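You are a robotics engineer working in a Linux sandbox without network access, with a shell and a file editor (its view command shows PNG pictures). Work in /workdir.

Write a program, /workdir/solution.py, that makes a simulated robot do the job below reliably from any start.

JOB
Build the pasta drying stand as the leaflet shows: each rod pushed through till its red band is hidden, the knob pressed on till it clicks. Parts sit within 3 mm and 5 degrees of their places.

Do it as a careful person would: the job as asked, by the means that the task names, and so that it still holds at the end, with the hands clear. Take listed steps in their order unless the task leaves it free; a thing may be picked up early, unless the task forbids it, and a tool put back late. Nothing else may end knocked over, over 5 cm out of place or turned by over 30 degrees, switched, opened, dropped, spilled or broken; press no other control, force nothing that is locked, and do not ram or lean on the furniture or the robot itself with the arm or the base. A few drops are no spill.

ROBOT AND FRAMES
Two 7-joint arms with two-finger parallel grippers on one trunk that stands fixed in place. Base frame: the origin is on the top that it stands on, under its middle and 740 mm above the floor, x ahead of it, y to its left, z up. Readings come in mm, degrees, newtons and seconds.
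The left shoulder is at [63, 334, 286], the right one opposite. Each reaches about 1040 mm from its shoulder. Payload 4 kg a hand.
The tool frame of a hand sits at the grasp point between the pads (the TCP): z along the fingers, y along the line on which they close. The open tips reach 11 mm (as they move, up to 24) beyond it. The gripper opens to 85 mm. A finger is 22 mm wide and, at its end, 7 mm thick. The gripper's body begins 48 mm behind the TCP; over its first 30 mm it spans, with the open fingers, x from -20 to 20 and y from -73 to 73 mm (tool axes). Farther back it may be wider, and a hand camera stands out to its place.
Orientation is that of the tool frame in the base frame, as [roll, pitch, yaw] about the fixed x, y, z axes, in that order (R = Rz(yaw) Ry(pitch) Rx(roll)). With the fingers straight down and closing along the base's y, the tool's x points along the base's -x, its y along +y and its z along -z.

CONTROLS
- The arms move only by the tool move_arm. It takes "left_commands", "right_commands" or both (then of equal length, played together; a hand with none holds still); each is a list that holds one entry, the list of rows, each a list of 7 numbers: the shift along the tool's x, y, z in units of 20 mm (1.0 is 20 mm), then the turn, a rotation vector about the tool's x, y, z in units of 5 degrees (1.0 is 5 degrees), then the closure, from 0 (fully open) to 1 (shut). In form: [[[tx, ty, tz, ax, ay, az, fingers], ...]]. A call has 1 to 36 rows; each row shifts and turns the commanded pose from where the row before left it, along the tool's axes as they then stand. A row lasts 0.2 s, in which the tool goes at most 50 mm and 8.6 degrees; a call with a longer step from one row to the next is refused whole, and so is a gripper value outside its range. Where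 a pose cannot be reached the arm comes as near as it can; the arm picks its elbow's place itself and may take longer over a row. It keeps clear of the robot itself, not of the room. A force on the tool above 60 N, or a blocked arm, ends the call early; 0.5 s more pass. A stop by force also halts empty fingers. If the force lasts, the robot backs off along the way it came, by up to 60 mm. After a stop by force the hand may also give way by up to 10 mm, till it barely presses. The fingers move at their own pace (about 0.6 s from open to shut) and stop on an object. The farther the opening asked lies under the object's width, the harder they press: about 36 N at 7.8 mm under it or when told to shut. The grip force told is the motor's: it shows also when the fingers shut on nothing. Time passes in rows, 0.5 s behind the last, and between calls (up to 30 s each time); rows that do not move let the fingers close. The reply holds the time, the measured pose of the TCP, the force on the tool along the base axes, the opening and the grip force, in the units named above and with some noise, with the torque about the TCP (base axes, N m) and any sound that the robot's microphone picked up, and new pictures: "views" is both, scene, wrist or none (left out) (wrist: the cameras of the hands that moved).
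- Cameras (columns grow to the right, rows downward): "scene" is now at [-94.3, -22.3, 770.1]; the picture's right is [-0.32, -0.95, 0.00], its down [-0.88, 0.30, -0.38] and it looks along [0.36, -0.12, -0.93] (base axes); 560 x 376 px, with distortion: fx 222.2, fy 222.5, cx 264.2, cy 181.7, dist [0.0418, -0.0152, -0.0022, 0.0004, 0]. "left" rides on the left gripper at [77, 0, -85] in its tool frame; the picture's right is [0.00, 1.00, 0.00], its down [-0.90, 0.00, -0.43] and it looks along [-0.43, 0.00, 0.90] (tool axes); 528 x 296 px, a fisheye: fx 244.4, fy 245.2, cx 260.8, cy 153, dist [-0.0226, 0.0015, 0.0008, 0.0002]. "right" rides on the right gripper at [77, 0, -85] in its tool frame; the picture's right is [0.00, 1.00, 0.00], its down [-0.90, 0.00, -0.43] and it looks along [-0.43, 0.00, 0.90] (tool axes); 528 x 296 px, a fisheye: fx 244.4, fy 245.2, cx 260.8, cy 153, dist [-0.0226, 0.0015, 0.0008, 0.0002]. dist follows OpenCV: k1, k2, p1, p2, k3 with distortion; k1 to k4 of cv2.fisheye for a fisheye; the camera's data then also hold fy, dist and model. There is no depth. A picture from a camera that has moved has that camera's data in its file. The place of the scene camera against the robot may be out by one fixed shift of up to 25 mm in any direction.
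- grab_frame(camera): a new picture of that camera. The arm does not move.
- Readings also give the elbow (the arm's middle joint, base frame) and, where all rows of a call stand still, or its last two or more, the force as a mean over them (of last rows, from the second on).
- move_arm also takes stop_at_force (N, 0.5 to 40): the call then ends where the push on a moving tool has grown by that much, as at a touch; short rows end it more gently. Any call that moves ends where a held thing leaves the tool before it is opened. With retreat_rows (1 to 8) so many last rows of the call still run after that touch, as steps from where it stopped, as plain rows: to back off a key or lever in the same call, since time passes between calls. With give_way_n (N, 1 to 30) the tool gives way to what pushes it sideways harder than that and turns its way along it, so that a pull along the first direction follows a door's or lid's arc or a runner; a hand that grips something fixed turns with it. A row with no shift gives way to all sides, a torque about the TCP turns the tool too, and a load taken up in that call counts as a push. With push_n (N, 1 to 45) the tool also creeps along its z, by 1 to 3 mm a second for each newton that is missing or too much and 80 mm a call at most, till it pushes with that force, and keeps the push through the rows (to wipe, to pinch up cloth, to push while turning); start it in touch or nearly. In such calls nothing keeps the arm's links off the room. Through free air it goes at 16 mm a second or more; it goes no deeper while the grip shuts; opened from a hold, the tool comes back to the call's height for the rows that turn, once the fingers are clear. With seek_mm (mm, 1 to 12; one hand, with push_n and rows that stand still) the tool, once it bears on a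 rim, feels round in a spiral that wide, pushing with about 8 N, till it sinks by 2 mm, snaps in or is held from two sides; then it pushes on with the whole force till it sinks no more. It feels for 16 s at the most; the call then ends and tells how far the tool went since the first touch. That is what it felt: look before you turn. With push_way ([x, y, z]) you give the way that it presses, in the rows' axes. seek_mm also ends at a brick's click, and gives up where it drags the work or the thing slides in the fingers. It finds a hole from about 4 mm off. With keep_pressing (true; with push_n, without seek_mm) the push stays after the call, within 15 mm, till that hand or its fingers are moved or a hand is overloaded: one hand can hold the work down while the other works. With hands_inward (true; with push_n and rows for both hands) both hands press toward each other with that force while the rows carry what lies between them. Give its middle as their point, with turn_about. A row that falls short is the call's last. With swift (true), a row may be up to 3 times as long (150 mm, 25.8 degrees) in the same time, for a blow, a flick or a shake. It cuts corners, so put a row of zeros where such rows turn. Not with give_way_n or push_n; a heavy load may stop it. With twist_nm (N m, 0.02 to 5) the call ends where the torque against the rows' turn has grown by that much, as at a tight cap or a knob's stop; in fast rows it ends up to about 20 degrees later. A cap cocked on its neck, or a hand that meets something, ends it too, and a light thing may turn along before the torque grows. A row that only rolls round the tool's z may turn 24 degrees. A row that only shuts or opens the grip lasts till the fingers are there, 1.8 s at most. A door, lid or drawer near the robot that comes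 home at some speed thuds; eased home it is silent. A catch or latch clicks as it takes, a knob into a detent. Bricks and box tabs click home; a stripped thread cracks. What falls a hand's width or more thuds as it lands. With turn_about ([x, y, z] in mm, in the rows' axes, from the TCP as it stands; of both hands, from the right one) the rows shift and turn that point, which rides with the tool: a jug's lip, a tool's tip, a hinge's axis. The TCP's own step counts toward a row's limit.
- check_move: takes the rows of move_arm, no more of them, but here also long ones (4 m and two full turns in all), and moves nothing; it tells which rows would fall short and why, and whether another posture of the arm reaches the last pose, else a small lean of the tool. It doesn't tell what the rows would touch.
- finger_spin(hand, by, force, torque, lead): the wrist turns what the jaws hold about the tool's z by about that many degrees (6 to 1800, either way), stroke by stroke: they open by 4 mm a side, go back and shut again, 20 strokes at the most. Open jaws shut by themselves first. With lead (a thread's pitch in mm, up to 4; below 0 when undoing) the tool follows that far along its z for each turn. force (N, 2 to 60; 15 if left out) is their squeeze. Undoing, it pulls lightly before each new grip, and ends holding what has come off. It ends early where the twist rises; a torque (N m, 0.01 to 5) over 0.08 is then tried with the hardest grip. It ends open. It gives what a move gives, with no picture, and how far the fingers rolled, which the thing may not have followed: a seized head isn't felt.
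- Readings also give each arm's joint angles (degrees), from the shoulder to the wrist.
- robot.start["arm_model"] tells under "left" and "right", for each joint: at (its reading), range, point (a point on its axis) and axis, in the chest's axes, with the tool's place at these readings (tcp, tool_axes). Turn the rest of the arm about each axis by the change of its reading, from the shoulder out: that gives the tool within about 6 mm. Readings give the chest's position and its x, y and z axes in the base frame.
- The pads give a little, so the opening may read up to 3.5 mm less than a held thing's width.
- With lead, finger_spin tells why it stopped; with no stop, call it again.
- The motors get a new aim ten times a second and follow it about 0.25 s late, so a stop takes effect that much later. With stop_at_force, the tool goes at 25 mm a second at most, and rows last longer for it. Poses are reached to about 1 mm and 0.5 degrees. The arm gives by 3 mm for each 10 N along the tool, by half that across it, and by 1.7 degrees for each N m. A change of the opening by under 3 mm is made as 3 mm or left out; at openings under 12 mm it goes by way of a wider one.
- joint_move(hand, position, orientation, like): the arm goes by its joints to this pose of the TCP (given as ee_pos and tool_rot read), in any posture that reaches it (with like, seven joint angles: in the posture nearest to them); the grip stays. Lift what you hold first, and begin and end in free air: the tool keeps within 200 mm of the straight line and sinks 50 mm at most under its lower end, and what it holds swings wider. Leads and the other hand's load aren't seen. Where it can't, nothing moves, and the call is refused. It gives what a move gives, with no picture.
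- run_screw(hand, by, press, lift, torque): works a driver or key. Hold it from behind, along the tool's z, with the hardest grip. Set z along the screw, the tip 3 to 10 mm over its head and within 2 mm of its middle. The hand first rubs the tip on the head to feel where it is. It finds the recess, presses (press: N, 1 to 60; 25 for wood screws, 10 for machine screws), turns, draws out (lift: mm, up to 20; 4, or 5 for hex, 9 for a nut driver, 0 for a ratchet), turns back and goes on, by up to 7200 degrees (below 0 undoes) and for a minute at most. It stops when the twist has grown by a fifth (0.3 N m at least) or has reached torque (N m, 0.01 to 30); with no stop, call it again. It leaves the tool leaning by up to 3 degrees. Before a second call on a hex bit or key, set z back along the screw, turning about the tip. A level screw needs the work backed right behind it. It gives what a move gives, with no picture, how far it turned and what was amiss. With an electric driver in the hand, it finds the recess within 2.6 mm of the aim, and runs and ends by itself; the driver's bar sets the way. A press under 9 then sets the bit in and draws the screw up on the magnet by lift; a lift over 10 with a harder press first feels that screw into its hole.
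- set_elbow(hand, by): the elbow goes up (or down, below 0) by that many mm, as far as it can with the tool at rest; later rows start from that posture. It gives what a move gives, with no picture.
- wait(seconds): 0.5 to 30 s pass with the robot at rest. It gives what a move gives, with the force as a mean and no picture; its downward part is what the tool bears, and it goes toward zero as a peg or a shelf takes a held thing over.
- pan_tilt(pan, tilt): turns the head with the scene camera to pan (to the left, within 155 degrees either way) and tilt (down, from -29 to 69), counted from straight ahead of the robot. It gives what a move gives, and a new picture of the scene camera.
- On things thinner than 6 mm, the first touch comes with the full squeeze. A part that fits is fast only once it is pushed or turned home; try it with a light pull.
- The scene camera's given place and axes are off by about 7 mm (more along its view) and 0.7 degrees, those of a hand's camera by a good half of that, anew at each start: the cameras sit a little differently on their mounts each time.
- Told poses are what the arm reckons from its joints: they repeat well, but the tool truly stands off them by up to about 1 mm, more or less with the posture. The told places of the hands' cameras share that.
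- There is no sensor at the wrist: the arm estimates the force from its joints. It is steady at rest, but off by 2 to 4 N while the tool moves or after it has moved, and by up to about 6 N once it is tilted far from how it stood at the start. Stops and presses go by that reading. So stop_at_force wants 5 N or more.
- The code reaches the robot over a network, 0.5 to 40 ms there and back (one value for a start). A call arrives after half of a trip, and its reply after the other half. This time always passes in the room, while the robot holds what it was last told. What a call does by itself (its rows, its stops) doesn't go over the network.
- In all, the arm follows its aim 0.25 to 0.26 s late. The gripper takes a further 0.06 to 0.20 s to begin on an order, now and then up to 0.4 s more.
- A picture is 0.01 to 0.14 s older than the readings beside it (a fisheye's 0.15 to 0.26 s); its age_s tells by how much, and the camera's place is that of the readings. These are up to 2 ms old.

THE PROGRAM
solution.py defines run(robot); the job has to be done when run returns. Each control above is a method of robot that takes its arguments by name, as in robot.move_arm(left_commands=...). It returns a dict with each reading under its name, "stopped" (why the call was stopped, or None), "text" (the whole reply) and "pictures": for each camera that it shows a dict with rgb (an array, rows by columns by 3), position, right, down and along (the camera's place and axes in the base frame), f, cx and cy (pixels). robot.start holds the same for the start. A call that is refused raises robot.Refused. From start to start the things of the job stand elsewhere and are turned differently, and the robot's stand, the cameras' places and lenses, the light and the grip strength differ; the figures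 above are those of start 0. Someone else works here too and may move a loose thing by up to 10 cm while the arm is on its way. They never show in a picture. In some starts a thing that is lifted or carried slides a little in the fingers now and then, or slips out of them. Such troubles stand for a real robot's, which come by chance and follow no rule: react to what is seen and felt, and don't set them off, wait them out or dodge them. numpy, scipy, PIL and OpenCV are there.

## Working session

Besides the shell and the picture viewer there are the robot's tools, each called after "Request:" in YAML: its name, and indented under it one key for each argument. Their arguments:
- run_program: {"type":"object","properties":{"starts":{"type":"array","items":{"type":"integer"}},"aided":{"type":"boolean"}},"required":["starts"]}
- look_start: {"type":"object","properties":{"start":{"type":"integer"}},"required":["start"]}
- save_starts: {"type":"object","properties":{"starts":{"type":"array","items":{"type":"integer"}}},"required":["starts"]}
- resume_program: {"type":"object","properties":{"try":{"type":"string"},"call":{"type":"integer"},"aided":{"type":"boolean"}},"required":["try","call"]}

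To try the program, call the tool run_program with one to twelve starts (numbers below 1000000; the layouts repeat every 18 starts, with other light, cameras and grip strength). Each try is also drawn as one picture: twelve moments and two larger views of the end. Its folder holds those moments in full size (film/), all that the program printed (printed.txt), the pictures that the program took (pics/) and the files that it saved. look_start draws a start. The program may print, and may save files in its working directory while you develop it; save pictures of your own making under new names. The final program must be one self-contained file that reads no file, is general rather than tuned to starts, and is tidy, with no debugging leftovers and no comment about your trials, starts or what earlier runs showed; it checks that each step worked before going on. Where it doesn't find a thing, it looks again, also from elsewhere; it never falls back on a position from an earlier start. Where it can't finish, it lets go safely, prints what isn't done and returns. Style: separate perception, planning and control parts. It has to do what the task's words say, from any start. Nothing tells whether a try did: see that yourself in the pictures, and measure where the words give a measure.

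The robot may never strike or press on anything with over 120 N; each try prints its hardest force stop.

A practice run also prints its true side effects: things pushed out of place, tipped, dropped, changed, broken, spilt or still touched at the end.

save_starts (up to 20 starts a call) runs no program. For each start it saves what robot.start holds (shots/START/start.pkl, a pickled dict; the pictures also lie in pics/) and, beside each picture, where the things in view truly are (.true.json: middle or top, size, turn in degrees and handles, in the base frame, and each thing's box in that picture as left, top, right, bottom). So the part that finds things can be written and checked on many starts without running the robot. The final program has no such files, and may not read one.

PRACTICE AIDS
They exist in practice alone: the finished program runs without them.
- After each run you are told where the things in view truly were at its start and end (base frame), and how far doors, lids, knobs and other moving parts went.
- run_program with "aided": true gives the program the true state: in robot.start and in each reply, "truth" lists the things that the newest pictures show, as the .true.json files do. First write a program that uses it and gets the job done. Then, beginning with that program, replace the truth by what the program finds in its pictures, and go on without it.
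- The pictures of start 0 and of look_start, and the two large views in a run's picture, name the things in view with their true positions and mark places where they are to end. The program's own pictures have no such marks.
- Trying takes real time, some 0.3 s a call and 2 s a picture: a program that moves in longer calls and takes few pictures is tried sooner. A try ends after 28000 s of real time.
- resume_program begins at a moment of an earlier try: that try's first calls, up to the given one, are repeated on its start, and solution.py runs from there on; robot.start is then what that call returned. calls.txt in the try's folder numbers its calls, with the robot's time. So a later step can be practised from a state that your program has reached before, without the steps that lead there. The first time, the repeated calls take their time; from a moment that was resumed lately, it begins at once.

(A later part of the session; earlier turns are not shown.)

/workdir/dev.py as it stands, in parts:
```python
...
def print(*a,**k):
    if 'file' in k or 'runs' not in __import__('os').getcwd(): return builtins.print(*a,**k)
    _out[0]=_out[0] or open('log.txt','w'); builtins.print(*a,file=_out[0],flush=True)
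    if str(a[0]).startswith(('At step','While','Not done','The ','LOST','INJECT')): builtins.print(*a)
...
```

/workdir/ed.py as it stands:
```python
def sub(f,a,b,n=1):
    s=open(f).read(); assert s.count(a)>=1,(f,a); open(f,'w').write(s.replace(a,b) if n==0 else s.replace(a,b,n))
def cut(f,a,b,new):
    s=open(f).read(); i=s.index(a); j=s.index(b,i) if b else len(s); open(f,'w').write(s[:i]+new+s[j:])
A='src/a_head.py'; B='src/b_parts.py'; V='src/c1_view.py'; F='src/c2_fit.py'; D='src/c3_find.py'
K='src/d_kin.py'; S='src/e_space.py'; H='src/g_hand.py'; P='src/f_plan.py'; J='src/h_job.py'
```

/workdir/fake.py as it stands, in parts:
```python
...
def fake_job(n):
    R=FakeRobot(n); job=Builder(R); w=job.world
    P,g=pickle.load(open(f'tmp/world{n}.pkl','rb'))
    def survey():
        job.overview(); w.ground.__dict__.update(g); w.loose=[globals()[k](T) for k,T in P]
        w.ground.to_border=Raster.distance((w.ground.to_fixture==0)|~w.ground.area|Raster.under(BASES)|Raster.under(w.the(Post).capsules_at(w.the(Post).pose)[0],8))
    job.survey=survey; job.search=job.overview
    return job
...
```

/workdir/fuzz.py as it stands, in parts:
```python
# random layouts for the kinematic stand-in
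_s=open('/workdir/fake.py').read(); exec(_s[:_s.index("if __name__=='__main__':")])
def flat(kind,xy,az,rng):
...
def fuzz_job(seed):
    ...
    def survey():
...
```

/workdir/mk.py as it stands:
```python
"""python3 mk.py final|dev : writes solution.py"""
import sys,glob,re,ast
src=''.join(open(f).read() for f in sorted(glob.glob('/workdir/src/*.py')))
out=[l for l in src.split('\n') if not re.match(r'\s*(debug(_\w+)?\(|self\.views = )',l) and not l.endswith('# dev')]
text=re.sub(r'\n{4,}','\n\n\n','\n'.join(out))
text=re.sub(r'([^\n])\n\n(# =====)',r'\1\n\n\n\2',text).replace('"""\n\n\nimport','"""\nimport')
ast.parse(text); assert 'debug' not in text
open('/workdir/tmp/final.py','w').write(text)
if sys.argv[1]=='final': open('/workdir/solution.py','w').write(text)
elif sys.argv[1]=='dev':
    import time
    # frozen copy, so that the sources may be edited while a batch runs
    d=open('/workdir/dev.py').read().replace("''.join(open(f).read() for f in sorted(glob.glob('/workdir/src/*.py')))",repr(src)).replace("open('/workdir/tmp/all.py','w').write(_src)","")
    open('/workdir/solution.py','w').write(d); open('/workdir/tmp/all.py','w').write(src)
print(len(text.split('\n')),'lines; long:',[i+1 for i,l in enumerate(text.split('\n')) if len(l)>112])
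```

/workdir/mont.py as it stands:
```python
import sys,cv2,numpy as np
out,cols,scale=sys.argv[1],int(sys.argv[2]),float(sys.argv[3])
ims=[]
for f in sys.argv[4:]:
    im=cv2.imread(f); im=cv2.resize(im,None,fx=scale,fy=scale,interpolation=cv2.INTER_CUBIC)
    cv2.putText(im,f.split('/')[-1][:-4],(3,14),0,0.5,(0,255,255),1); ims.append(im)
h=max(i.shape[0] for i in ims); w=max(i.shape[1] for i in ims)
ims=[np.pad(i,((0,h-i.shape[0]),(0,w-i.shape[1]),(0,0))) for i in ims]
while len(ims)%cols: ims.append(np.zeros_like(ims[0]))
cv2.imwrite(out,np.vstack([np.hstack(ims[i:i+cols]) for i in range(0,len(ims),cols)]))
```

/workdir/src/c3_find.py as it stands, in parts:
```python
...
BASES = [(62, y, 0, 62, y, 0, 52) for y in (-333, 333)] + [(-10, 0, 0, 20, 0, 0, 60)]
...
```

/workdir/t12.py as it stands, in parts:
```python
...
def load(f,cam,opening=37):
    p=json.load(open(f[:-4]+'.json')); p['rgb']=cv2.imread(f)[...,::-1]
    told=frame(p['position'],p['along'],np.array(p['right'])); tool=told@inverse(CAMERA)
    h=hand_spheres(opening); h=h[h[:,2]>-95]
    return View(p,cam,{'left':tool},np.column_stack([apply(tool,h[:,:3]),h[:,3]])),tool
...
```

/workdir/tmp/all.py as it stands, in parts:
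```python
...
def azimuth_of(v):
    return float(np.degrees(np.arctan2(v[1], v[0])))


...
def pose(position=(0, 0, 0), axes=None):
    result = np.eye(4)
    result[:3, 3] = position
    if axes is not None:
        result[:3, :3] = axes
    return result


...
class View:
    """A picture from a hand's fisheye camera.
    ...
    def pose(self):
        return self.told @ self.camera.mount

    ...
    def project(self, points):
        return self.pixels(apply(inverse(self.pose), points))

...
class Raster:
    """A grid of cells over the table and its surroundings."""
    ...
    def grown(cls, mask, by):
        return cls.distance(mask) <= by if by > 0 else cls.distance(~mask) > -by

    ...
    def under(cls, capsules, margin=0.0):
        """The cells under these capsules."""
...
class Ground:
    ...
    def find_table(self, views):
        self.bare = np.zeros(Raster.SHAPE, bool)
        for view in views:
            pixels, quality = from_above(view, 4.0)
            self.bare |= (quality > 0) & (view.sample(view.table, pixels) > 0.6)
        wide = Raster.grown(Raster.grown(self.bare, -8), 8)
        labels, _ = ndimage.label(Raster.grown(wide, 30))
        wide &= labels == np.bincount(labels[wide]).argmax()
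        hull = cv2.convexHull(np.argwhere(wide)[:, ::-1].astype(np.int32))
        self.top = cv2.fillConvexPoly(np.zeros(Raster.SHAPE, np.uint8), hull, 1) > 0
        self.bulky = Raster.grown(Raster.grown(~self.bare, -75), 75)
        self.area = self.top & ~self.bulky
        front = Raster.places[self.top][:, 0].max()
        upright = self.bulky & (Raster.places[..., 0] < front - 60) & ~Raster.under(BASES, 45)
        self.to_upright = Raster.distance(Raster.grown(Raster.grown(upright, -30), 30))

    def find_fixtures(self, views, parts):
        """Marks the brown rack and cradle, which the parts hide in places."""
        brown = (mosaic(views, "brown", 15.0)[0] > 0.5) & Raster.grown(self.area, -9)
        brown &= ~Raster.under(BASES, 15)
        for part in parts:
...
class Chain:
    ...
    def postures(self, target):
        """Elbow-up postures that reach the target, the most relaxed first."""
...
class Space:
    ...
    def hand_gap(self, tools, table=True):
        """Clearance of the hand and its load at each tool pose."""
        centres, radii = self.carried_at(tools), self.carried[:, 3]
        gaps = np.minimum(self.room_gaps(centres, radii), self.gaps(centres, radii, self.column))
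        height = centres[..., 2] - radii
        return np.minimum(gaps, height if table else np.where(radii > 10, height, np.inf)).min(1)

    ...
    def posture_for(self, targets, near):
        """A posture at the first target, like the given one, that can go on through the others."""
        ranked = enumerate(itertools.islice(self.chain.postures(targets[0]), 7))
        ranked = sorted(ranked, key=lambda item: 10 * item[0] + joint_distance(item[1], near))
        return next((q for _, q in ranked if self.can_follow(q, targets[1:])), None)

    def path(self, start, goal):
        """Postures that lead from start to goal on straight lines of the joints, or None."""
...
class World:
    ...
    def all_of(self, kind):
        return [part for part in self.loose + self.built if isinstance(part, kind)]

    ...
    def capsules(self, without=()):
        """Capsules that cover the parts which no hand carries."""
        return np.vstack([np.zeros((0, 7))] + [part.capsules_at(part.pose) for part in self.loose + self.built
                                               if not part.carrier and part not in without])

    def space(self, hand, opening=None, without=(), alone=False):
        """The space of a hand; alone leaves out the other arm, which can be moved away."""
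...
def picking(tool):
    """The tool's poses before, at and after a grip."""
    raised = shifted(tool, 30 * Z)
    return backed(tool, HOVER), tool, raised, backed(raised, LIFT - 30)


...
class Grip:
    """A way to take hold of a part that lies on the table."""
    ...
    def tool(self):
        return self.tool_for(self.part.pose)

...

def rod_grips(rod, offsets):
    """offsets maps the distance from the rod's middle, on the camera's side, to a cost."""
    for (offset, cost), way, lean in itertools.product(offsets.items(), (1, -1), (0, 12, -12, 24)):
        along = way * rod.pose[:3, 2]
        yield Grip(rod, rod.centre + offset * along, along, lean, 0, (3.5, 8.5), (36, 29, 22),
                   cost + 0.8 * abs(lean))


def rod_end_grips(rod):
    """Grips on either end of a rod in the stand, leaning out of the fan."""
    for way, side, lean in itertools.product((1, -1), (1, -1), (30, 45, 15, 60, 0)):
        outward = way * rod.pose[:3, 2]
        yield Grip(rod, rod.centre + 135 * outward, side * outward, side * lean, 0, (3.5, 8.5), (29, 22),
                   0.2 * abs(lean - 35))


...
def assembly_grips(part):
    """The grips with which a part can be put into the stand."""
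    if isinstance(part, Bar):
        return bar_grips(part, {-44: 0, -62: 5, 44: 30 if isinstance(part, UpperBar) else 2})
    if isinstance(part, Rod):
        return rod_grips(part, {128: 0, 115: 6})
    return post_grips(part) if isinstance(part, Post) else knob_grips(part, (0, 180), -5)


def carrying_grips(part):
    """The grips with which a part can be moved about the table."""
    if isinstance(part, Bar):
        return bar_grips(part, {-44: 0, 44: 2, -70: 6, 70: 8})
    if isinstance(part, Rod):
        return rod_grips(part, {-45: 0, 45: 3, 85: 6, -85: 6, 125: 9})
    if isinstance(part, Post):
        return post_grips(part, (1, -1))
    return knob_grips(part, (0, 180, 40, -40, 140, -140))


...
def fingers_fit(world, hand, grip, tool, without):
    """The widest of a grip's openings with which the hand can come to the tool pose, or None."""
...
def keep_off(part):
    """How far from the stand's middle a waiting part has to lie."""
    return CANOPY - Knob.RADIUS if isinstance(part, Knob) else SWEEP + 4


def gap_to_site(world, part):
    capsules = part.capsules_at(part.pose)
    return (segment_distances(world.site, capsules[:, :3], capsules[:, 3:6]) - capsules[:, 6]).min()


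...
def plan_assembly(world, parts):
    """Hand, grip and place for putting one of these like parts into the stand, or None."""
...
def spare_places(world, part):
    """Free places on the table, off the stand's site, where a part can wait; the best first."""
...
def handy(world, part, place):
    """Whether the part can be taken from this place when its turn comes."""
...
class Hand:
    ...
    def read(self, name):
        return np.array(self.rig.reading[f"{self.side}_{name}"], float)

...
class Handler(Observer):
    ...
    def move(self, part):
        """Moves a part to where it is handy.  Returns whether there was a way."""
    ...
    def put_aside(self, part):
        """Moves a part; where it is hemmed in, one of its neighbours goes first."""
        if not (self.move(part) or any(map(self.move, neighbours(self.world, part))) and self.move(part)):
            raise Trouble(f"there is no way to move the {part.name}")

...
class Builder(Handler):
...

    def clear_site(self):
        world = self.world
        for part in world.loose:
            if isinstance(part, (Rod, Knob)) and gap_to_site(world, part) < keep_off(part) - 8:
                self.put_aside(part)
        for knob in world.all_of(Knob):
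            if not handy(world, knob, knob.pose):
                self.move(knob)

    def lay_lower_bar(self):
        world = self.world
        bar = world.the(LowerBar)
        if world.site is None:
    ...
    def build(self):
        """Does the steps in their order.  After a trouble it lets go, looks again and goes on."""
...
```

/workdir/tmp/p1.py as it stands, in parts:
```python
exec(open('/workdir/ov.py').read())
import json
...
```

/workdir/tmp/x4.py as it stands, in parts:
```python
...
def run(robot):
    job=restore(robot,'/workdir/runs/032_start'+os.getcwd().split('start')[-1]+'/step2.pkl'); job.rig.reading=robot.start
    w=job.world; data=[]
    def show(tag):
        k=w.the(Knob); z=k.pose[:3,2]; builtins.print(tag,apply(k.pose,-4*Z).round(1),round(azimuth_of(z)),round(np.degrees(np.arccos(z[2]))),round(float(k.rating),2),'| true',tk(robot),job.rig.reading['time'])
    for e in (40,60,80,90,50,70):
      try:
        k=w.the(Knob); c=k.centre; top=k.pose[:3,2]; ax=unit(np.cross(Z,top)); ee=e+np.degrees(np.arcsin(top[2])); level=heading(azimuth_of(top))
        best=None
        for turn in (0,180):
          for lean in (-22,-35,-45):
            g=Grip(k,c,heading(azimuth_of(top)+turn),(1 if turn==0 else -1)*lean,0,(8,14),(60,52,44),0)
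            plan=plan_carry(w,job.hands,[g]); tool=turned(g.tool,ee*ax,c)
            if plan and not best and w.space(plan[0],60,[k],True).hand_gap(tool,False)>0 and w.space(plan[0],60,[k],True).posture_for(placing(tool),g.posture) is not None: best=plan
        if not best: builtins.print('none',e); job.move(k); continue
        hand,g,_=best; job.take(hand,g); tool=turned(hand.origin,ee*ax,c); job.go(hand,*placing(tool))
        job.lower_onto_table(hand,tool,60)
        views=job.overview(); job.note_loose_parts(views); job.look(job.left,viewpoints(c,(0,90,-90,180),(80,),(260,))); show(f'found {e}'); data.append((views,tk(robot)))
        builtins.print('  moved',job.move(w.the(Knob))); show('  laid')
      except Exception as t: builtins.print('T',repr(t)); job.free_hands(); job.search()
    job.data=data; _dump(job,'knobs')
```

```bash
cd /workdir && sleep 500; cat tmp/za.txt tmp/zb.txt | grep -v -E "HEARD" | uniq | awk '/^SEED/{if(b)printf "%s",t; t="";b=0} {t=t $0 "\n"} /Not done|Traceback|At step.*[^d]\.$/{b=1} END{if(b)printf "%s",t}' | cut -c1-190; grep -c SEED tmp/za.txt tmp/zb.txt
```

```text
SEED 4
  layout 13 [('upper', 155, 187), ('lower', 234, -14), ('knob', 441, -102), ('rod', 308, -469), ('rod', 206, -121)]
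   site [240.  30.   0.]
   aside rod [ 180. -126.    6.]
   aside upper foot bar [288. 246.  15.]
  moved rod [ 275. -558.    6.]
At step 12: moved.
At step 12: there is no way to move the rod.
Not done: rod: 1 of 9 not fitted; knob: 1 of 1 not fitted; the rods were not all seen to be centred; the knob has not clicked.
  time 1252 calls 639 pics 233 swings 80 cpu 90
SEED 10
  layout 13 [('upper', 261, -42), ('lower', 284, 199), ('knob', 353, 478), ('rod', 282, -456), ('rod', 213, -530)]
   site [327.  -9.   0.]
   aside upper foot bar [168. 102.  15.]
  moved post [305. 343.  19.]
At step 3: moved.
At step 4: the left arm has no free path to [284. -27. 236.].
   aside rod [ 252. -498.    6.]
  moved rod [ 192. -574.    6.]
At step 12: moved.
At step 12: there is no way to move the rod.
Not done: rod: 1 of 9 not fitted; knob: 1 of 1 not fitted; the rods were not all seen to be centred; the knob has not clicked.
  time 1273 calls 592 pics 245 swings 54 cpu 154
SEED 14
  layout 2 [('upper', 336, 273), ('lower', 237, -178), ('knob', 447, -148), ('rod', 125, -92), ('rod', 304, -359)]
   site [309. -96.   0.]
   aside knob [ 468. -366.   17.]
  moved rod [ 346. -693.    6.]
At step 9: moved.
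  moved rod [ 315. -760.    6.]
At step 11: moved.
   aside rod [228.  90.   6.]
At step 12: the left arm has no free path to [183.  91.  90.].
   aside rod [276.  90.   6.]
The stand is built.
  time 918 calls 444 pics 186 swings 14 cpu 58
SEED 16
  layout 9 [('upper', 208, 197), ('lower', 121, 109), ('knob', 453, 184), ('rod', 212, -546), ('rod', 309, -494), ('rod', 244, -15)]
   site [294. -21.   0.]
   aside rod [ 228. -510.    6.]
At step 12: there is no way to move the rod.
Not done: rod: 1 of 9 not fitted; knob: 1 of 1 not fitted; the rods were not all seen to be centred; the knob has not clicked.
  time 1209 calls 585 pics 229 swings 41 cpu 94
SEED 30
  layout 1 [('upper', 224, 173), ('lower', 368, 72), ('knob', 412, -64), ('rod', 223, -19), ('rod', 159, -129), ('rod', 69, -554)]
   site [330.  -9.   0.]
   aside knob [408. 246.  17.]
   aside rod [156.  54.   6.]
  moved upper foot bar [273. 218.  15.]
At step 2: moved.
  moved rod [ 214. -444.    6.]
At step 9: moved.
   aside rod [ 204. -138.    6.]
At step 12: there is no way to move the rod.
Not done: rod: 1 of 9 not fitted; knob: 1 of 1 not fitted; the rods were not all seen to be centred; the knob has not clicked.
  time 1352 calls 646 pics 255 swings 36 cpu 92
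SEED 17
  layout 13 [('upper', 233, 189), ('lower', 251, -7), ('knob', 3, -153), ('rod', 141, -511), ('rod', 206, -553)]
   site [273. -33.   0.]
   aside knob [312. 234.  17.]
  moved lower foot bar [276.  23.  15.]
At step 1: moved.
  moved rod [ 162. -533.    6.]
At step 11: moved.
At step 12: there is no way to move the rod.
Not done: rod: 1 of 9 not fitted; knob: 1 of 1 not fitted; the rods were not all seen to be centred; the knob has not clicked.
  time 1234 calls 595 pics 243 swings 58 cpu 81
SEED 25
  layout 9 [('upper', 268, 177), ('lower', 151, 199), ('knob', 427, -31), ('rod', 252, -133), ('rod', 297, -37), ('rod', 297, -534)]
   site [240.  21.   0.]
   aside knob [408. 234.  17.]
   aside rod [420.   6.   6.]
  moved lower foot bar [121. 224.  15.]
At step 1: moved.
  moved rod [ 292. -445.    6.]
At step 10: moved.
At step 12: there is no way to move the rod.
Not done: rod: 1 of 9 not fitted; knob: 1 of 1 not fitted; the rods were not all seen to be centred; the knob has not clicked.
  time 1254 calls 639 pics 247 swings 73 cpu 100
SEED 35
  layout 1 [('upper', 100, 63), ('lower', 337, 241), ('knob', 75, 471), ('rod', 432, 27), ('rod', 266, -65), ('rod', 170, -556)]
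   site [264. -24.   0.]
   aside rod [ 264. -462.    6.]
   aside upper foot bar [168. 150.  15.]
  moved rod [397. -18.   6.]
At step 4: moved.
   aside rod [252. 150.   6.]
  moved rod [ 318. -444.    6.]
At step 9: moved.
At step 12: there is no way to move the rod.
Not done: rod: 1 of 9 not fitted; knob: 1 of 1 not fitted; the rods were not all seen to be centred; the knob has not clicked.
  time 1320 calls 654 pics 253 swings 49 cpu 91
SEED 39
  layout 17 [('upper', 166, -116), ('lower', 270, -96), ('knob', 256, -344), ('rod', 365, -81), ('rod', 119, -773), ('rod', 106, -699)]
   site [279. -90.   0.]
   aside rod [252.  90.   6.]
   aside upper foot bar [264. 258.  15.]
  moved upper foot bar [292. 225.  15.]
At step 2: moved.
  moved rod [ 203. -390.    6.]
At step 5: moved.
   aside knob [ 264. -462.   17.]
At step 12: there is no way to move the rod.
Not done: rod: 1 of 9 not fitted; knob: 1 of 1 not fitted; the rods were not all seen to be centred; the knob has not clicked.
  time 1338 calls 627 pics 251 swings 59 cpu 92
tmp/za.txt:19
tmp/zb.txt:20
```

```bash
cd /workdir && L=""; for d in runs/037_start* runs/038_start*; do f=$(ls $d/pics/*_right.png | sed -n 2p); cp $f tmp/r_$(basename $d | cut -c10-).png; L="$L tmp/r_$(basename $d | cut -c10-).png"; done; python3 mont.py tmp/m.png 4 0.72 $L
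```

```text
(no output)
```

View /workdir/tmp/m.png

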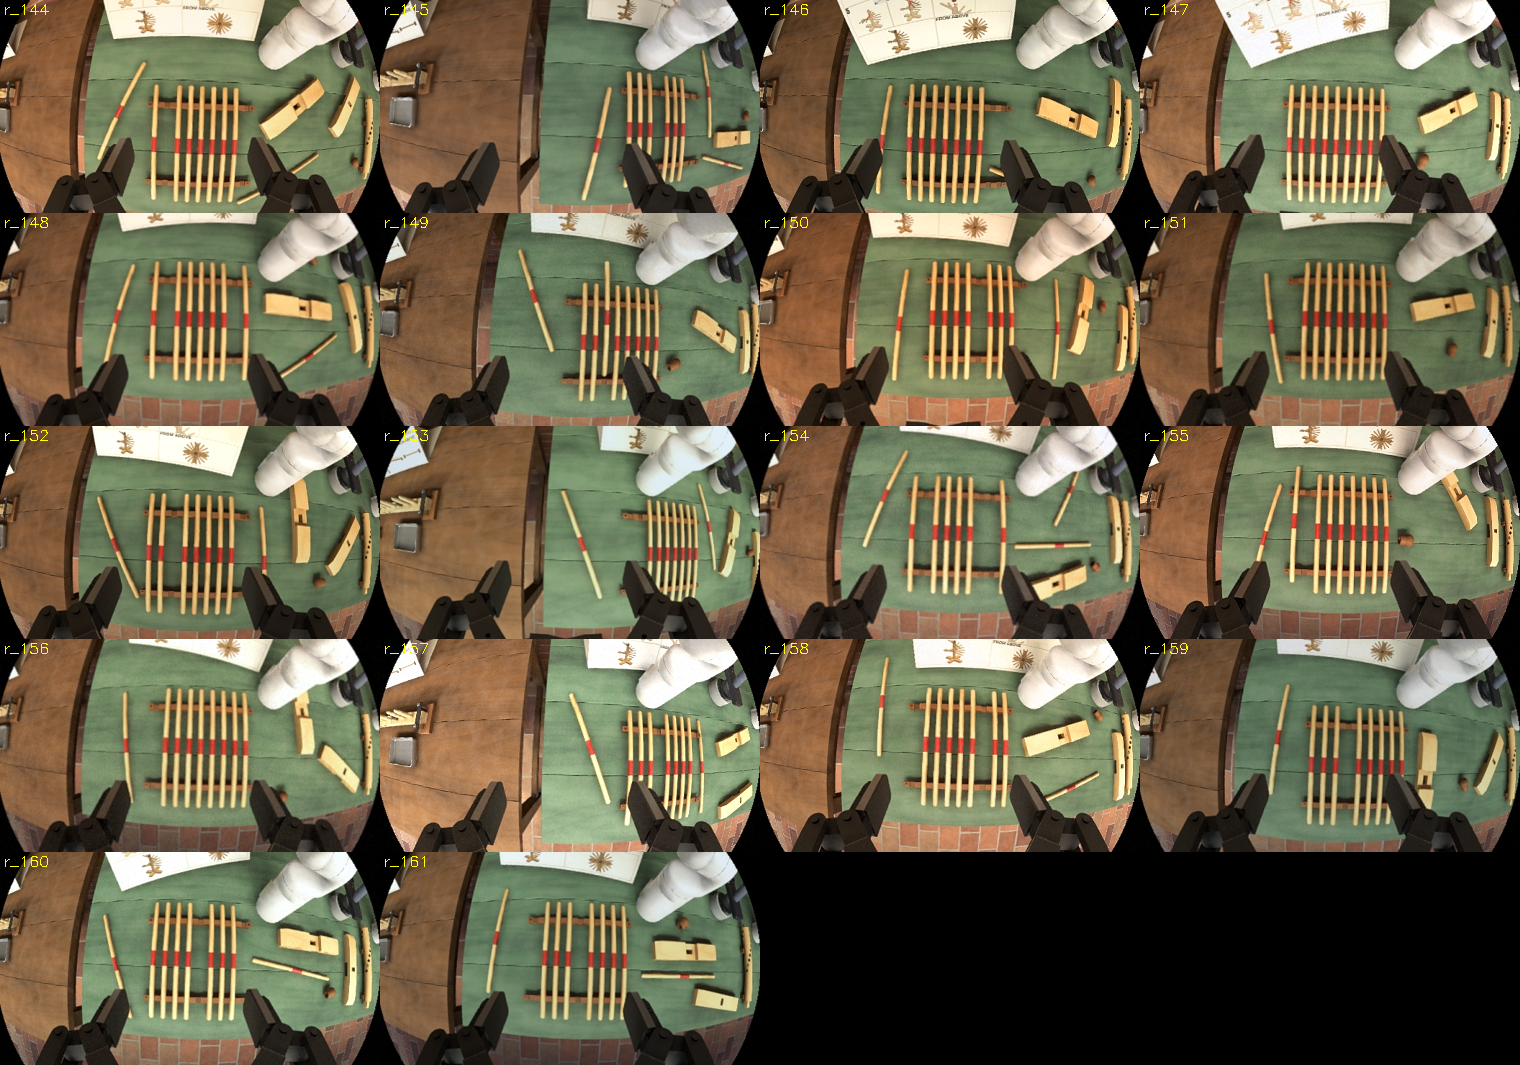

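```bash
cd /workdir && cat > tmp/p2.py <<'EOF'
_s=open('/workdir/fuzz.py').read(); exec(_s[:_s.rindex("if __name__=='__main__':")])
ims=[]
for n in (13,17,9,1):
    job=fake_job(n); job.overview=lambda:None; job.survey(); w=job.world; g=w.ground
    im=np.zeros((*Raster.SHAPE,3),np.uint8); im[g.top]=(0,70,0); im[g.area]=(0,120,0); im[g.to_upright==0]=(0,0,160); im[g.to_fixture==0]=(0,100,160)
    im[Raster.under(w.capsules())]=(200,255,255)
    ys=Raster.places[...,1]; row=int((250-Raster.ORIGIN[0])/3)
    print(n,'top y',ys[row][g.top[row]].min(),ys[row][g.top[row]].max(),'upright up to',ys[row][(g.to_upright[row]==0)&(ys[row]<0)].max(), 'front',Raster.places[g.top][:,0].max())
    ims.append(im[::-1,::-1])
cv2.imwrite('tmp/m.png',np.vstack([np.hstack(ims[:2]),np.hstack(ims[2:])]))
EOF
python3 tmp/p2.py; cat tmp/za.txt tmp/zb.txt | grep -c "Not done"; grep -c SEED tmp/za.txt tmp/zb.txt
```

```text
13 top y -627.0 663.0 upright up to -630.0 front 480.0
17 top y -876.0 414.0 upright up to -876.0 front 432.0
9 top y -630.0 663.0 upright up to -630.0 front 483.0
1 top y -630.0 663.0 upright up to -630.0 front 483.0
9
tmp/za.txt:23
tmp/zb.txt:24
```

View /workdir/tmp/m.png

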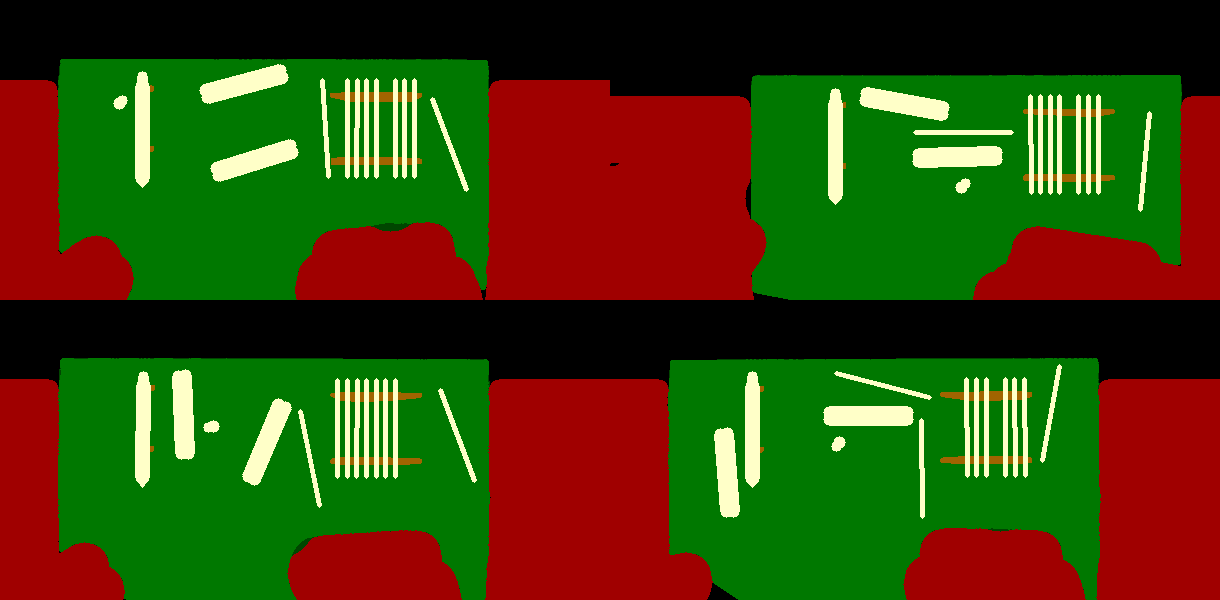

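```bash
cd /workdir && cat > tmp/p3.py <<'EOF'
exec(open('/workdir/ov.py').read())
import json,glob
from PIL import Image
def pic(path):
    d=json.load(open(path[:-4]+'.json')); d['rgb']=np.array(Image.open(path).convert('RGB')); return d
run=sys.argv[1]; side=sys.argv[2]; lines=eval(sys.argv[3])
job=pickle.load(open(run+'/step2.pkl','rb')); cam=getattr(job,side).camera
ims=[]
for f in sorted(glob.glob(run+f'/pics/*_{side}.png'))[:4]:
    v=View(pic(f),cam,{},np.zeros((0,4))); im=cv2.resize(np.uint8(v.rgb[...,::-1]),None,fx=1.45,fy=1.45,interpolation=cv2.INTER_CUBIC)
    for (y,z),c in zip(lines,[(0,255,0),(0,0,255),(255,0,0),(0,255,255)]):
        for p in v.project(np.array([[x,y,z] for x in range(-200,700,25)],float)): cv2.circle(im,tuple(np.int32((p+.5)*1.45-.5)),1,c,-1)
    cv2.putText(im,str(v.eye.round()),(3,14),0,0.5,(0,255,255),1); ims.append(im)
cv2.imwrite('tmp/m.png',np.vstack([np.hstack(ims[:2]),np.hstack(ims[2:])]))
EOF
python3 tmp/p3.py runs/038_start157 right "[(-630,0),(-680,0),(-680,160),(-680,80)]"
```

```text
(no output)
```

View /workdir/tmp/m.png

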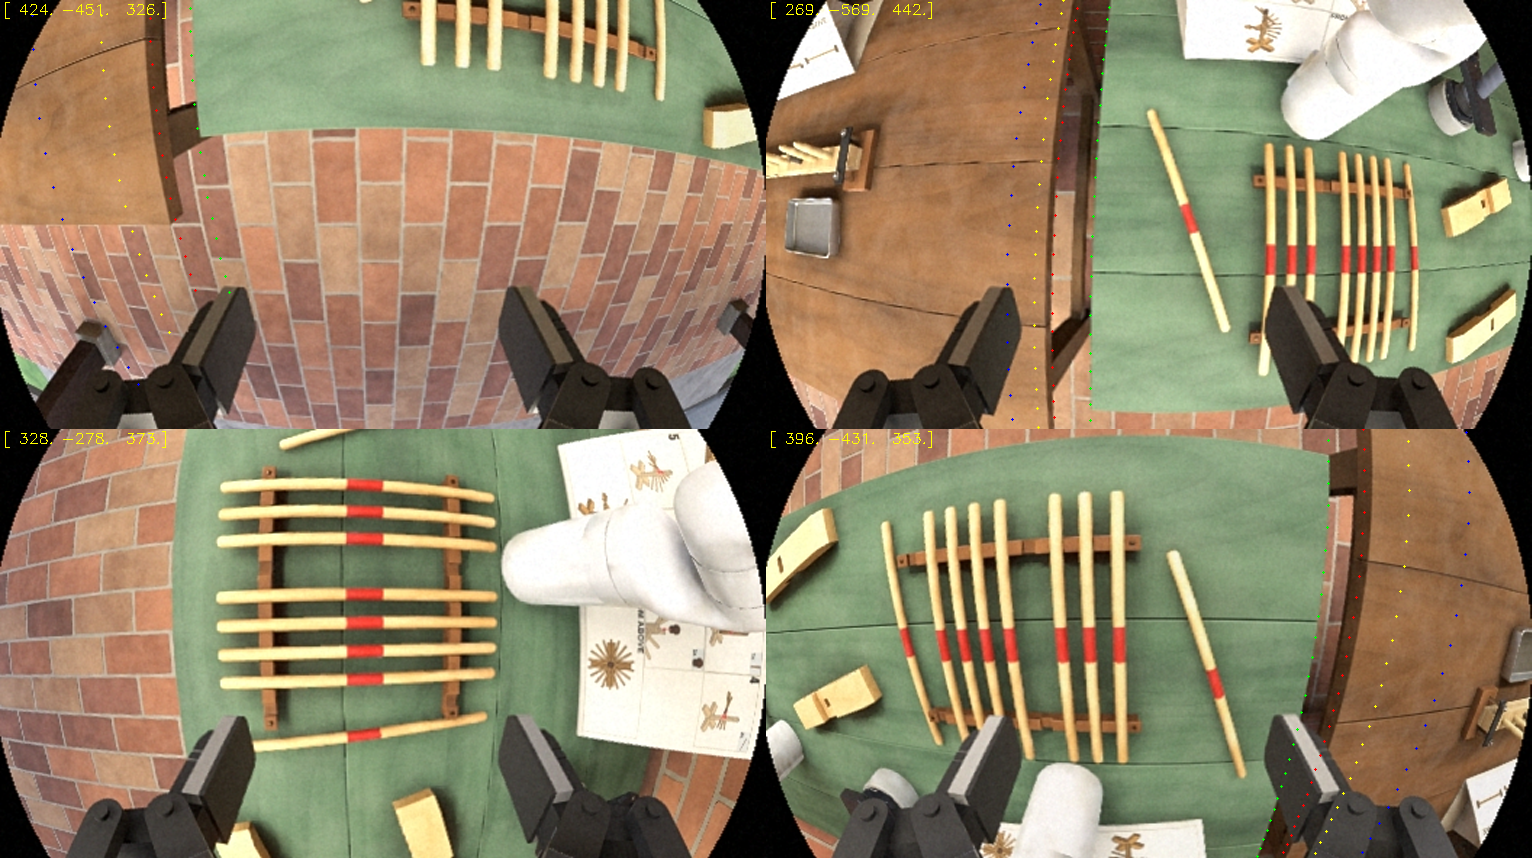

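```bash
cd /workdir && pkill -f fuzz.py; cat > tmp/e1.py <<'EOF'
from ed import *
sub(D,'''        self.area = self.top & ~self.bulky
        front = Raster.places[self.top][:, 0].max()
        upright = self.bulky & (Raster.places[..., 0] < front - 60) & ~Raster.under(BASES, 45)
        self.to_upright''','''        self.area = self.top & ~self.bulky
        self.find_uprights()

    def find_uprights(self):
        """Takes all that is bulky for tall; but the hand may stand out a little over the table's sides."""
        ahead = Raster.places[..., 0]
        overhang = Raster.grown(self.top, 55) & ~self.top & (ahead > 80)
        upright = self.bulky & (ahead < ahead[self.top].max() - 60) & ~overhang & ~Raster.under(BASES, 45)
        self.to_upright''')
sub(J,'''    def clear_site(self):
        world = self.world
        for part in world.loose:
            if isinstance(part, (Rod, Knob)) and gap_to_site(world, part) < keep_off(part) - 8:
                self.put_aside(part)
        for knob in world.all_of(Knob):
            if not handy(world, knob, knob.pose):
                self.move(knob)
''','''    def clear_site(self):
        """Moves the parts that are in the stand's way, or that would be out of reach later."""
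        world = self.world
        for part in world.loose:
            if isinstance(part, (Rod, Knob)) and gap_to_site(world, part) < keep_off(part) - 8:
                self.put_aside(part)
        for part in world.loose:
            if isinstance(part, Knob) and not handy(world, part, part.pose):
                self.move(part)
            elif isinstance(part, Rod) and world.built and plan_assembly(world, [part]) is None:
                self.move(part)
''')
sub('fake.py',"w.ground.__dict__.update(g);","w.ground.__dict__.update(g); w.ground.find_uprights();")
EOF
PYTHONPATH=. python3 tmp/e1.py && python3 tmp/p2.py
(OMP_NUM_THREADS=1 nohup python3 fuzz.py 4 10 16 30 14 $(seq 40 2 99) > tmp/za.txt 2>&1 &) ; (OMP_NUM_THREADS=1 nohup python3 fuzz.py 17 25 35 39 $(seq 41 2 99) > tmp/zb.txt 2>&1 &) ; 
cat > tmp/zs.sh <<'EOF'
cat tmp/za.txt tmp/zb.txt | grep -v -E "HEARD" | uniq | awk '/^SEED/{if(b)printf "%s",t; t="";b=0} {t=t $0 "\n"} /Not done|Traceback/{b=1} /At step/{if($0 !~ /moved\.$/) b=1} END{if(b)printf "%s",t}' | cut -c1-190; grep -c "stand is built" tmp/za.txt tmp/zb.txt; grep -c "Not done" tmp/za.txt tmp/zb.txt
EOF
sleep 540; bash tmp/zs.sh
```

```text
13 top y -627.0 663.0 upright up to -684.0 front 480.0
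17 top y -876.0 414.0 upright up to -933.0 front 432.0
9 top y -630.0 663.0 upright up to -687.0 front 483.0
1 top y -630.0 663.0 upright up to -687.0 front 483.0
SEED 10
  layout 13 [('upper', 261, -42), ('lower', 284, 199), ('knob', 353, 478), ('rod', 282, -456), ('rod', 213, -530)]
   site [327.  -9.   0.]
   aside upper foot bar [168. 102.  15.]
  moved post [305. 343.  19.]
At step 3: moved.
At step 4: the left arm has no free path to [284. -27. 236.].
  moved knob [295. 497.  17.]
At step 13: moved.
The stand is built.
  time 758 calls 369 pics 172 swings 13 cpu 104
SEED 17
  layout 13 [('upper', 233, 189), ('lower', 251, -7), ('knob', 3, -153), ('rod', 141, -511), ('rod', 206, -553)]
   site [273. -33.   0.]
   aside knob [312. 234.  17.]
  moved lower foot bar [276.  23.  15.]
At step 1: moved.
  moved rod [ 162. -533.    6.]
At step 11: moved.
At step 12: there is no way to move the rod.
Not done: rod: 1 of 9 not fitted; knob: 1 of 1 not fitted; the rods were not all seen to be centred; the knob has not clicked.
  time 1234 calls 595 pics 243 swings 58 cpu 108
SEED 39
  layout 17 [('upper', 166, -116), ('lower', 270, -96), ('knob', 256, -344), ('rod', 365, -81), ('rod', 119, -773), ('rod', 106, -699)]
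   site [279. -90.   0.]
   aside rod [252.  90.   6.]
   aside upper foot bar [264. 258.  15.]
  moved upper foot bar [292. 225.  15.]
At step 2: moved.
  moved rod [ 203. -390.    6.]
At step 5: moved.
   aside knob [ 264. -462.   17.]
At step 12: there is no way to move the rod.
Not done: rod: 1 of 9 not fitted; knob: 1 of 1 not fitted; the rods were not all seen to be centred; the knob has not clicked.
  time 1338 calls 627 pics 251 swings 59 cpu 118
tmp/za.txt:9
tmp/zb.txt:5
tmp/za.txt:0
tmp/zb.txt:2
```

View /workdir/tmp/m.png

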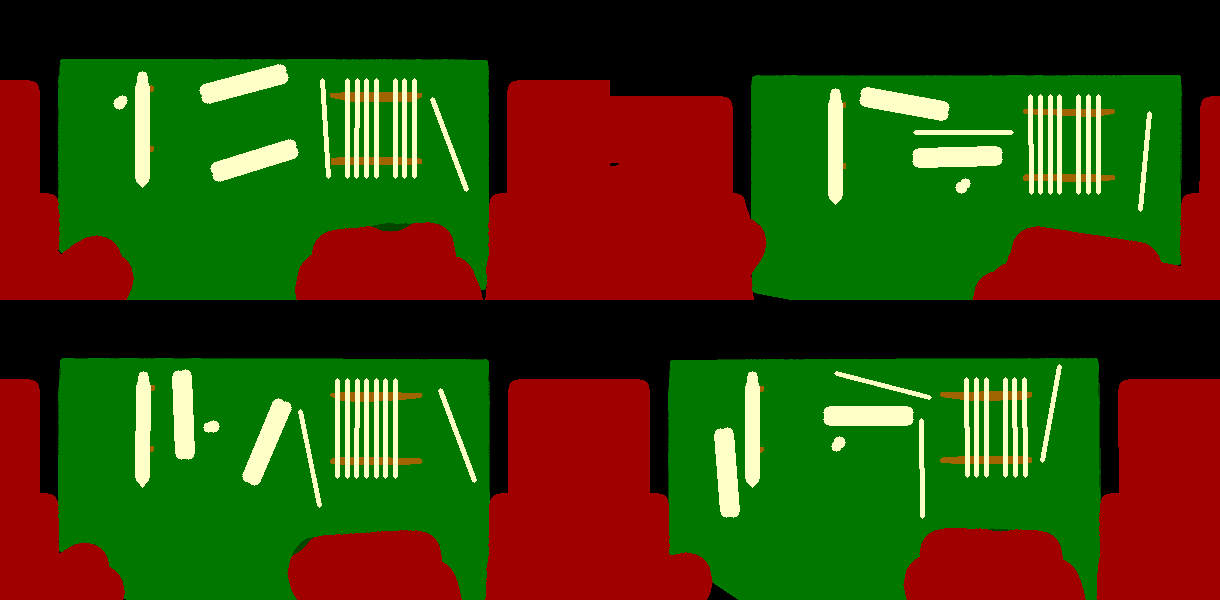

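```bash
cd /workdir && cat > tmp/p4.py <<'EOF'
_s=open('/workdir/fuzz.py').read(); exec(_s[:_s.rindex("if __name__=='__main__':")])
class Stop(Exception): pass
def debug(*a): pass
def draw(w,extra=()):
    g=w.ground
    im=np.zeros((*Raster.SHAPE,3),np.uint8); im[g.top]=(0,70,0); im[g.area]=(0,120,0); im[g.to_upright==0]=(0,0,160); im[g.to_fixture==0]=(0,100,160)
    im[Raster.under(BASES)]=(160,160,160); im[Raster.under(w.capsules())]=(200,255,255)
    return im[::-1,::-1]
ims=[]
for seed in map(int,sys.argv[1:]):
    job=fuzz_job(seed); w=job.world
    def put_aside(part,old=job.put_aside):
        try: old(part)
        except Trouble as t:
            if 'no way' not in str(t): raise
            print('stuck',part.name,part.centre,azimuth_of(part.pose[:3,2]))
            for hand in w.hands:
              for g in carrying_grips(part):
                q=next(hand.chain.postures(g.tool),None) if g.possible else None
                if q is None: continue
                sp=w.space(hand,OPEN,[part],alone=True); path=picking(g.tool)
                print(hand.side,g.tool[:3,3].round(),g.tool[:3,2].round(1),g.tool[:3,0].round(1),'fit',fingers_fit(w,hand,g,g.tool,[part]),sp.hand_gap([path[0],path[-1]]).round(),sp.posture_for(path,hand.joints) is not None)
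            pl=list(itertools.islice(spare_places(w,part),80)); print('places',len(pl),sum(handy(w,part,p) for p in pl))
            ims.append(draw(w)); raise Stop
    job.put_aside=put_aside
    try: job.build()
    except Stop: pass
cv2.imwrite('tmp/m.png',np.hstack(ims))
EOF
OMP_NUM_THREADS=1 python3 tmp/p4.py 17 39 | cut -c1-150
```

```text
  layout 13 [('upper', 233, 189), ('lower', 251, -7), ('knob', 3, -153), ('rod', 141, -511), ('rod', 206, -553)]
  moved lower foot bar [276.  23.  15.]
At step 1: moved.
  moved rod [ 162. -533.    6.]
At step 11: moved.
stuck rod [ 141.14 -510.94    6.  ] 22.966836135555447
places 80 75
  layout 17 [('upper', 166, -116), ('lower', 270, -96), ('knob', 256, -344), ('rod', 365, -81), ('rod', 119, -773), ('rod', 106, -699)]
  moved upper foot bar [292. 225.  15.]
At step 2: moved.
  moved rod [ 203. -390.    6.]
At step 5: moved.
stuck rod [ 203.06 -389.82    6.  ] 2.1417167717150525
right [ 328. -385.   25.] [ 0.  0. -1.] [1. 0. 0.] fit None [78. 53.] True
places 80 75
```

View /workdir/tmp/m.png

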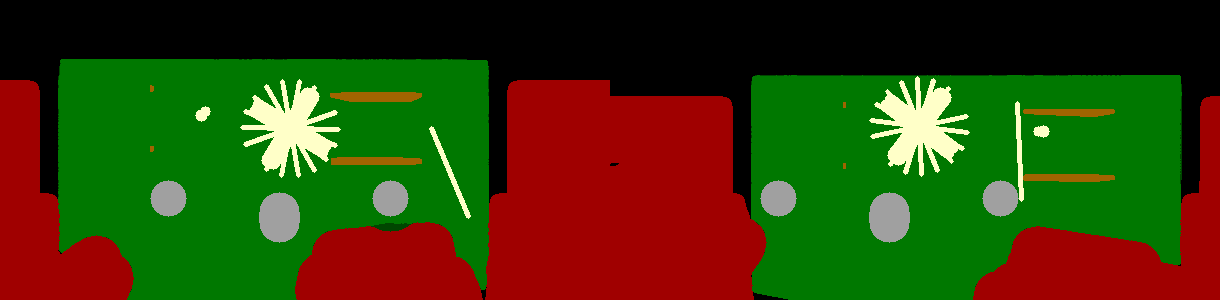

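```bash
cd /workdir && cat > tmp/e1.py <<'EOF'
from ed import *
cut(P,'def rod_grips(rod, offsets):','def rod_end_grips','''def rod_grips(rod, offsets, leans):
    """offsets maps the distance from the rod's middle, on the camera's side, to a cost."""
    for (offset, cost), way, lean in itertools.product(offsets.items(), (1, -1), leans):
        along = way * rod.pose[:3, 2]
        yield Grip(rod, rod.centre + offset * along, along, lean, 0, (3.5 - 0.1 * abs(lean), 8.5), (36, 29, 22),
                   cost + 0.8 * abs(lean))


''')
sub(P,"rod_grips(part, {128: 0, 115: 6})","rod_grips(part, {128: 0, 115: 6}, (0, 10, -10))")
sub(P,"rod_grips(part, {-45: 0, 45: 3, 85: 6, -85: 6, 125: 9})","rod_grips(part, {-45: 0, 45: 3, 85: 6, -85: 6, 125: 9, -125: 12}, (0, 10, -10, 20, -20))")
EOF
PYTHONPATH=. python3 tmp/e1.py; bash tmp/zs.sh | tail -60; pkill -f fuzz.py; OMP_NUM_THREADS=1 python3 fuzz.py 17 > tmp/za.txt & OMP_NUM_THREADS=1 python3 fuzz.py 39 > tmp/zb.txt; wait; cat tmp/za.txt tmp/zb.txt | cut -c1-150
```

```text
SEED 10
  layout 13 [('upper', 261, -42), ('lower', 284, 199), ('knob', 353, 478), ('rod', 282, -456), ('rod', 213, -530)]
   site [327.  -9.   0.]
   aside upper foot bar [168. 102.  15.]
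  moved post [305. 343.  19.]
At step 3: moved.
At step 4: the left arm has no free path to [284. -27. 236.].
  moved knob [295. 497.  17.]
At step 13: moved.
The stand is built.
  time 758 calls 369 pics 172 swings 13 cpu 104
SEED 17
  layout 13 [('upper', 233, 189), ('lower', 251, -7), ('knob', 3, -153), ('rod', 141, -511), ('rod', 206, -553)]
   site [273. -33.   0.]
   aside knob [312. 234.  17.]
  moved lower foot bar [276.  23.  15.]
At step 1: moved.
  moved rod [ 162. -533.    6.]
At step 11: moved.
At step 12: there is no way to move the rod.
Not done: rod: 1 of 9 not fitted; knob: 1 of 1 not fitted; the rods were not all seen to be centred; the knob has not clicked.
  time 1234 calls 595 pics 243 swings 58 cpu 108
SEED 39
  layout 17 [('upper', 166, -116), ('lower', 270, -96), ('knob', 256, -344), ('rod', 365, -81), ('rod', 119, -773), ('rod', 106, -699)]
   site [279. -90.   0.]
   aside rod [252.  90.   6.]
   aside upper foot bar [264. 258.  15.]
  moved upper foot bar [292. 225.  15.]
At step 2: moved.
  moved rod [ 203. -390.    6.]
At step 5: moved.
   aside knob [ 264. -462.   17.]
At step 12: there is no way to move the rod.
Not done: rod: 1 of 9 not fitted; knob: 1 of 1 not fitted; the rods were not all seen to be centred; the knob has not clicked.
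  time 1338 calls 627 pics 251 swings 59 cpu 118
SEED 47
  layout 1 [('upper', 346, 143), ('lower', 272, -51), ('knob', 435, 236), ('rod', 77, -520), ('rod', 285, -558), ('rod', 116, -149)]
   site [276. -33.   0.]
   aside rod [ 264. -462.    6.]
  moved rod [ 275. -438.    6.]
At step 8: moved.
  moved rod [ 298. -451.    6.]
At step 10: moved.
At step 12: there is no way to move the rod.
Not done: rod: 1 of 9 not fitted; knob: 1 of 1 not fitted; the rods were not all seen to be centred; the knob has not clicked.
  time 1294 calls 616 pics 245 swings 64 cpu 112
tmp/za.txt:12
tmp/zb.txt:8
tmp/za.txt:0
tmp/zb.txt:3
SEED 17
  layout 13 [('upper', 233, 189), ('lower', 251, -7), ('knob', 3, -153), ('rod', 141, -511), ('rod', 206, -553)]
   site [273. -33.   0.]
   aside knob [312. 234.  17.]
  moved lower foot bar [276.  23.  15.]
At step 1: moved.
  moved rod [ 162. -533.    6.]
At step 11: moved.
  HEARD heard: snap 739.4
The stand is built.
  time 763 calls 380 pics 168 swings 19 cpu 37
SEED 39
  layout 17 [('upper', 166, -116), ('lower', 270, -96), ('knob', 256, -344), ('rod', 365, -81), ('rod', 119, -773), ('rod', 106, -699)]
   site [279. -90.   0.]
   aside rod [252.  90.   6.]
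   aside upper foot bar [264. 258.  15.]
  moved upper foot bar [292. 225.  15.]
At step 2: moved.
  moved rod [ 203. -390.    6.]
At step 5: moved.
   aside rod [ 204. -798.    6.]
  HEARD heard: snap 789.4
The stand is built.
  time 808 calls 397 pics 176 swings 11 cpu 47
```

```bash
cd /workdir && python3 mk.py dev && cat > tmp/lean.py <<'EOF'

_rg=rod_grips; _sgn=[1]
def rod_grips(rod,offsets,leans):
    import os
    s=1 if int(os.getcwd().split('start')[-1])%2 else -1
    for g in _rg(rod,offsets,(s*max(leans),)):
        g.cost-=16; yield g
    yield from _rg(rod,offsets,(0,))
EOF
cat tmp/lean.py >> solution.py; (OMP_NUM_THREADS=1 nohup python3 fuzz.py 47 $(seq 55 1 99) > tmp/za.txt 2>&1 &); : > tmp/zb.txt
```

```text
2762 lines; long: []
```

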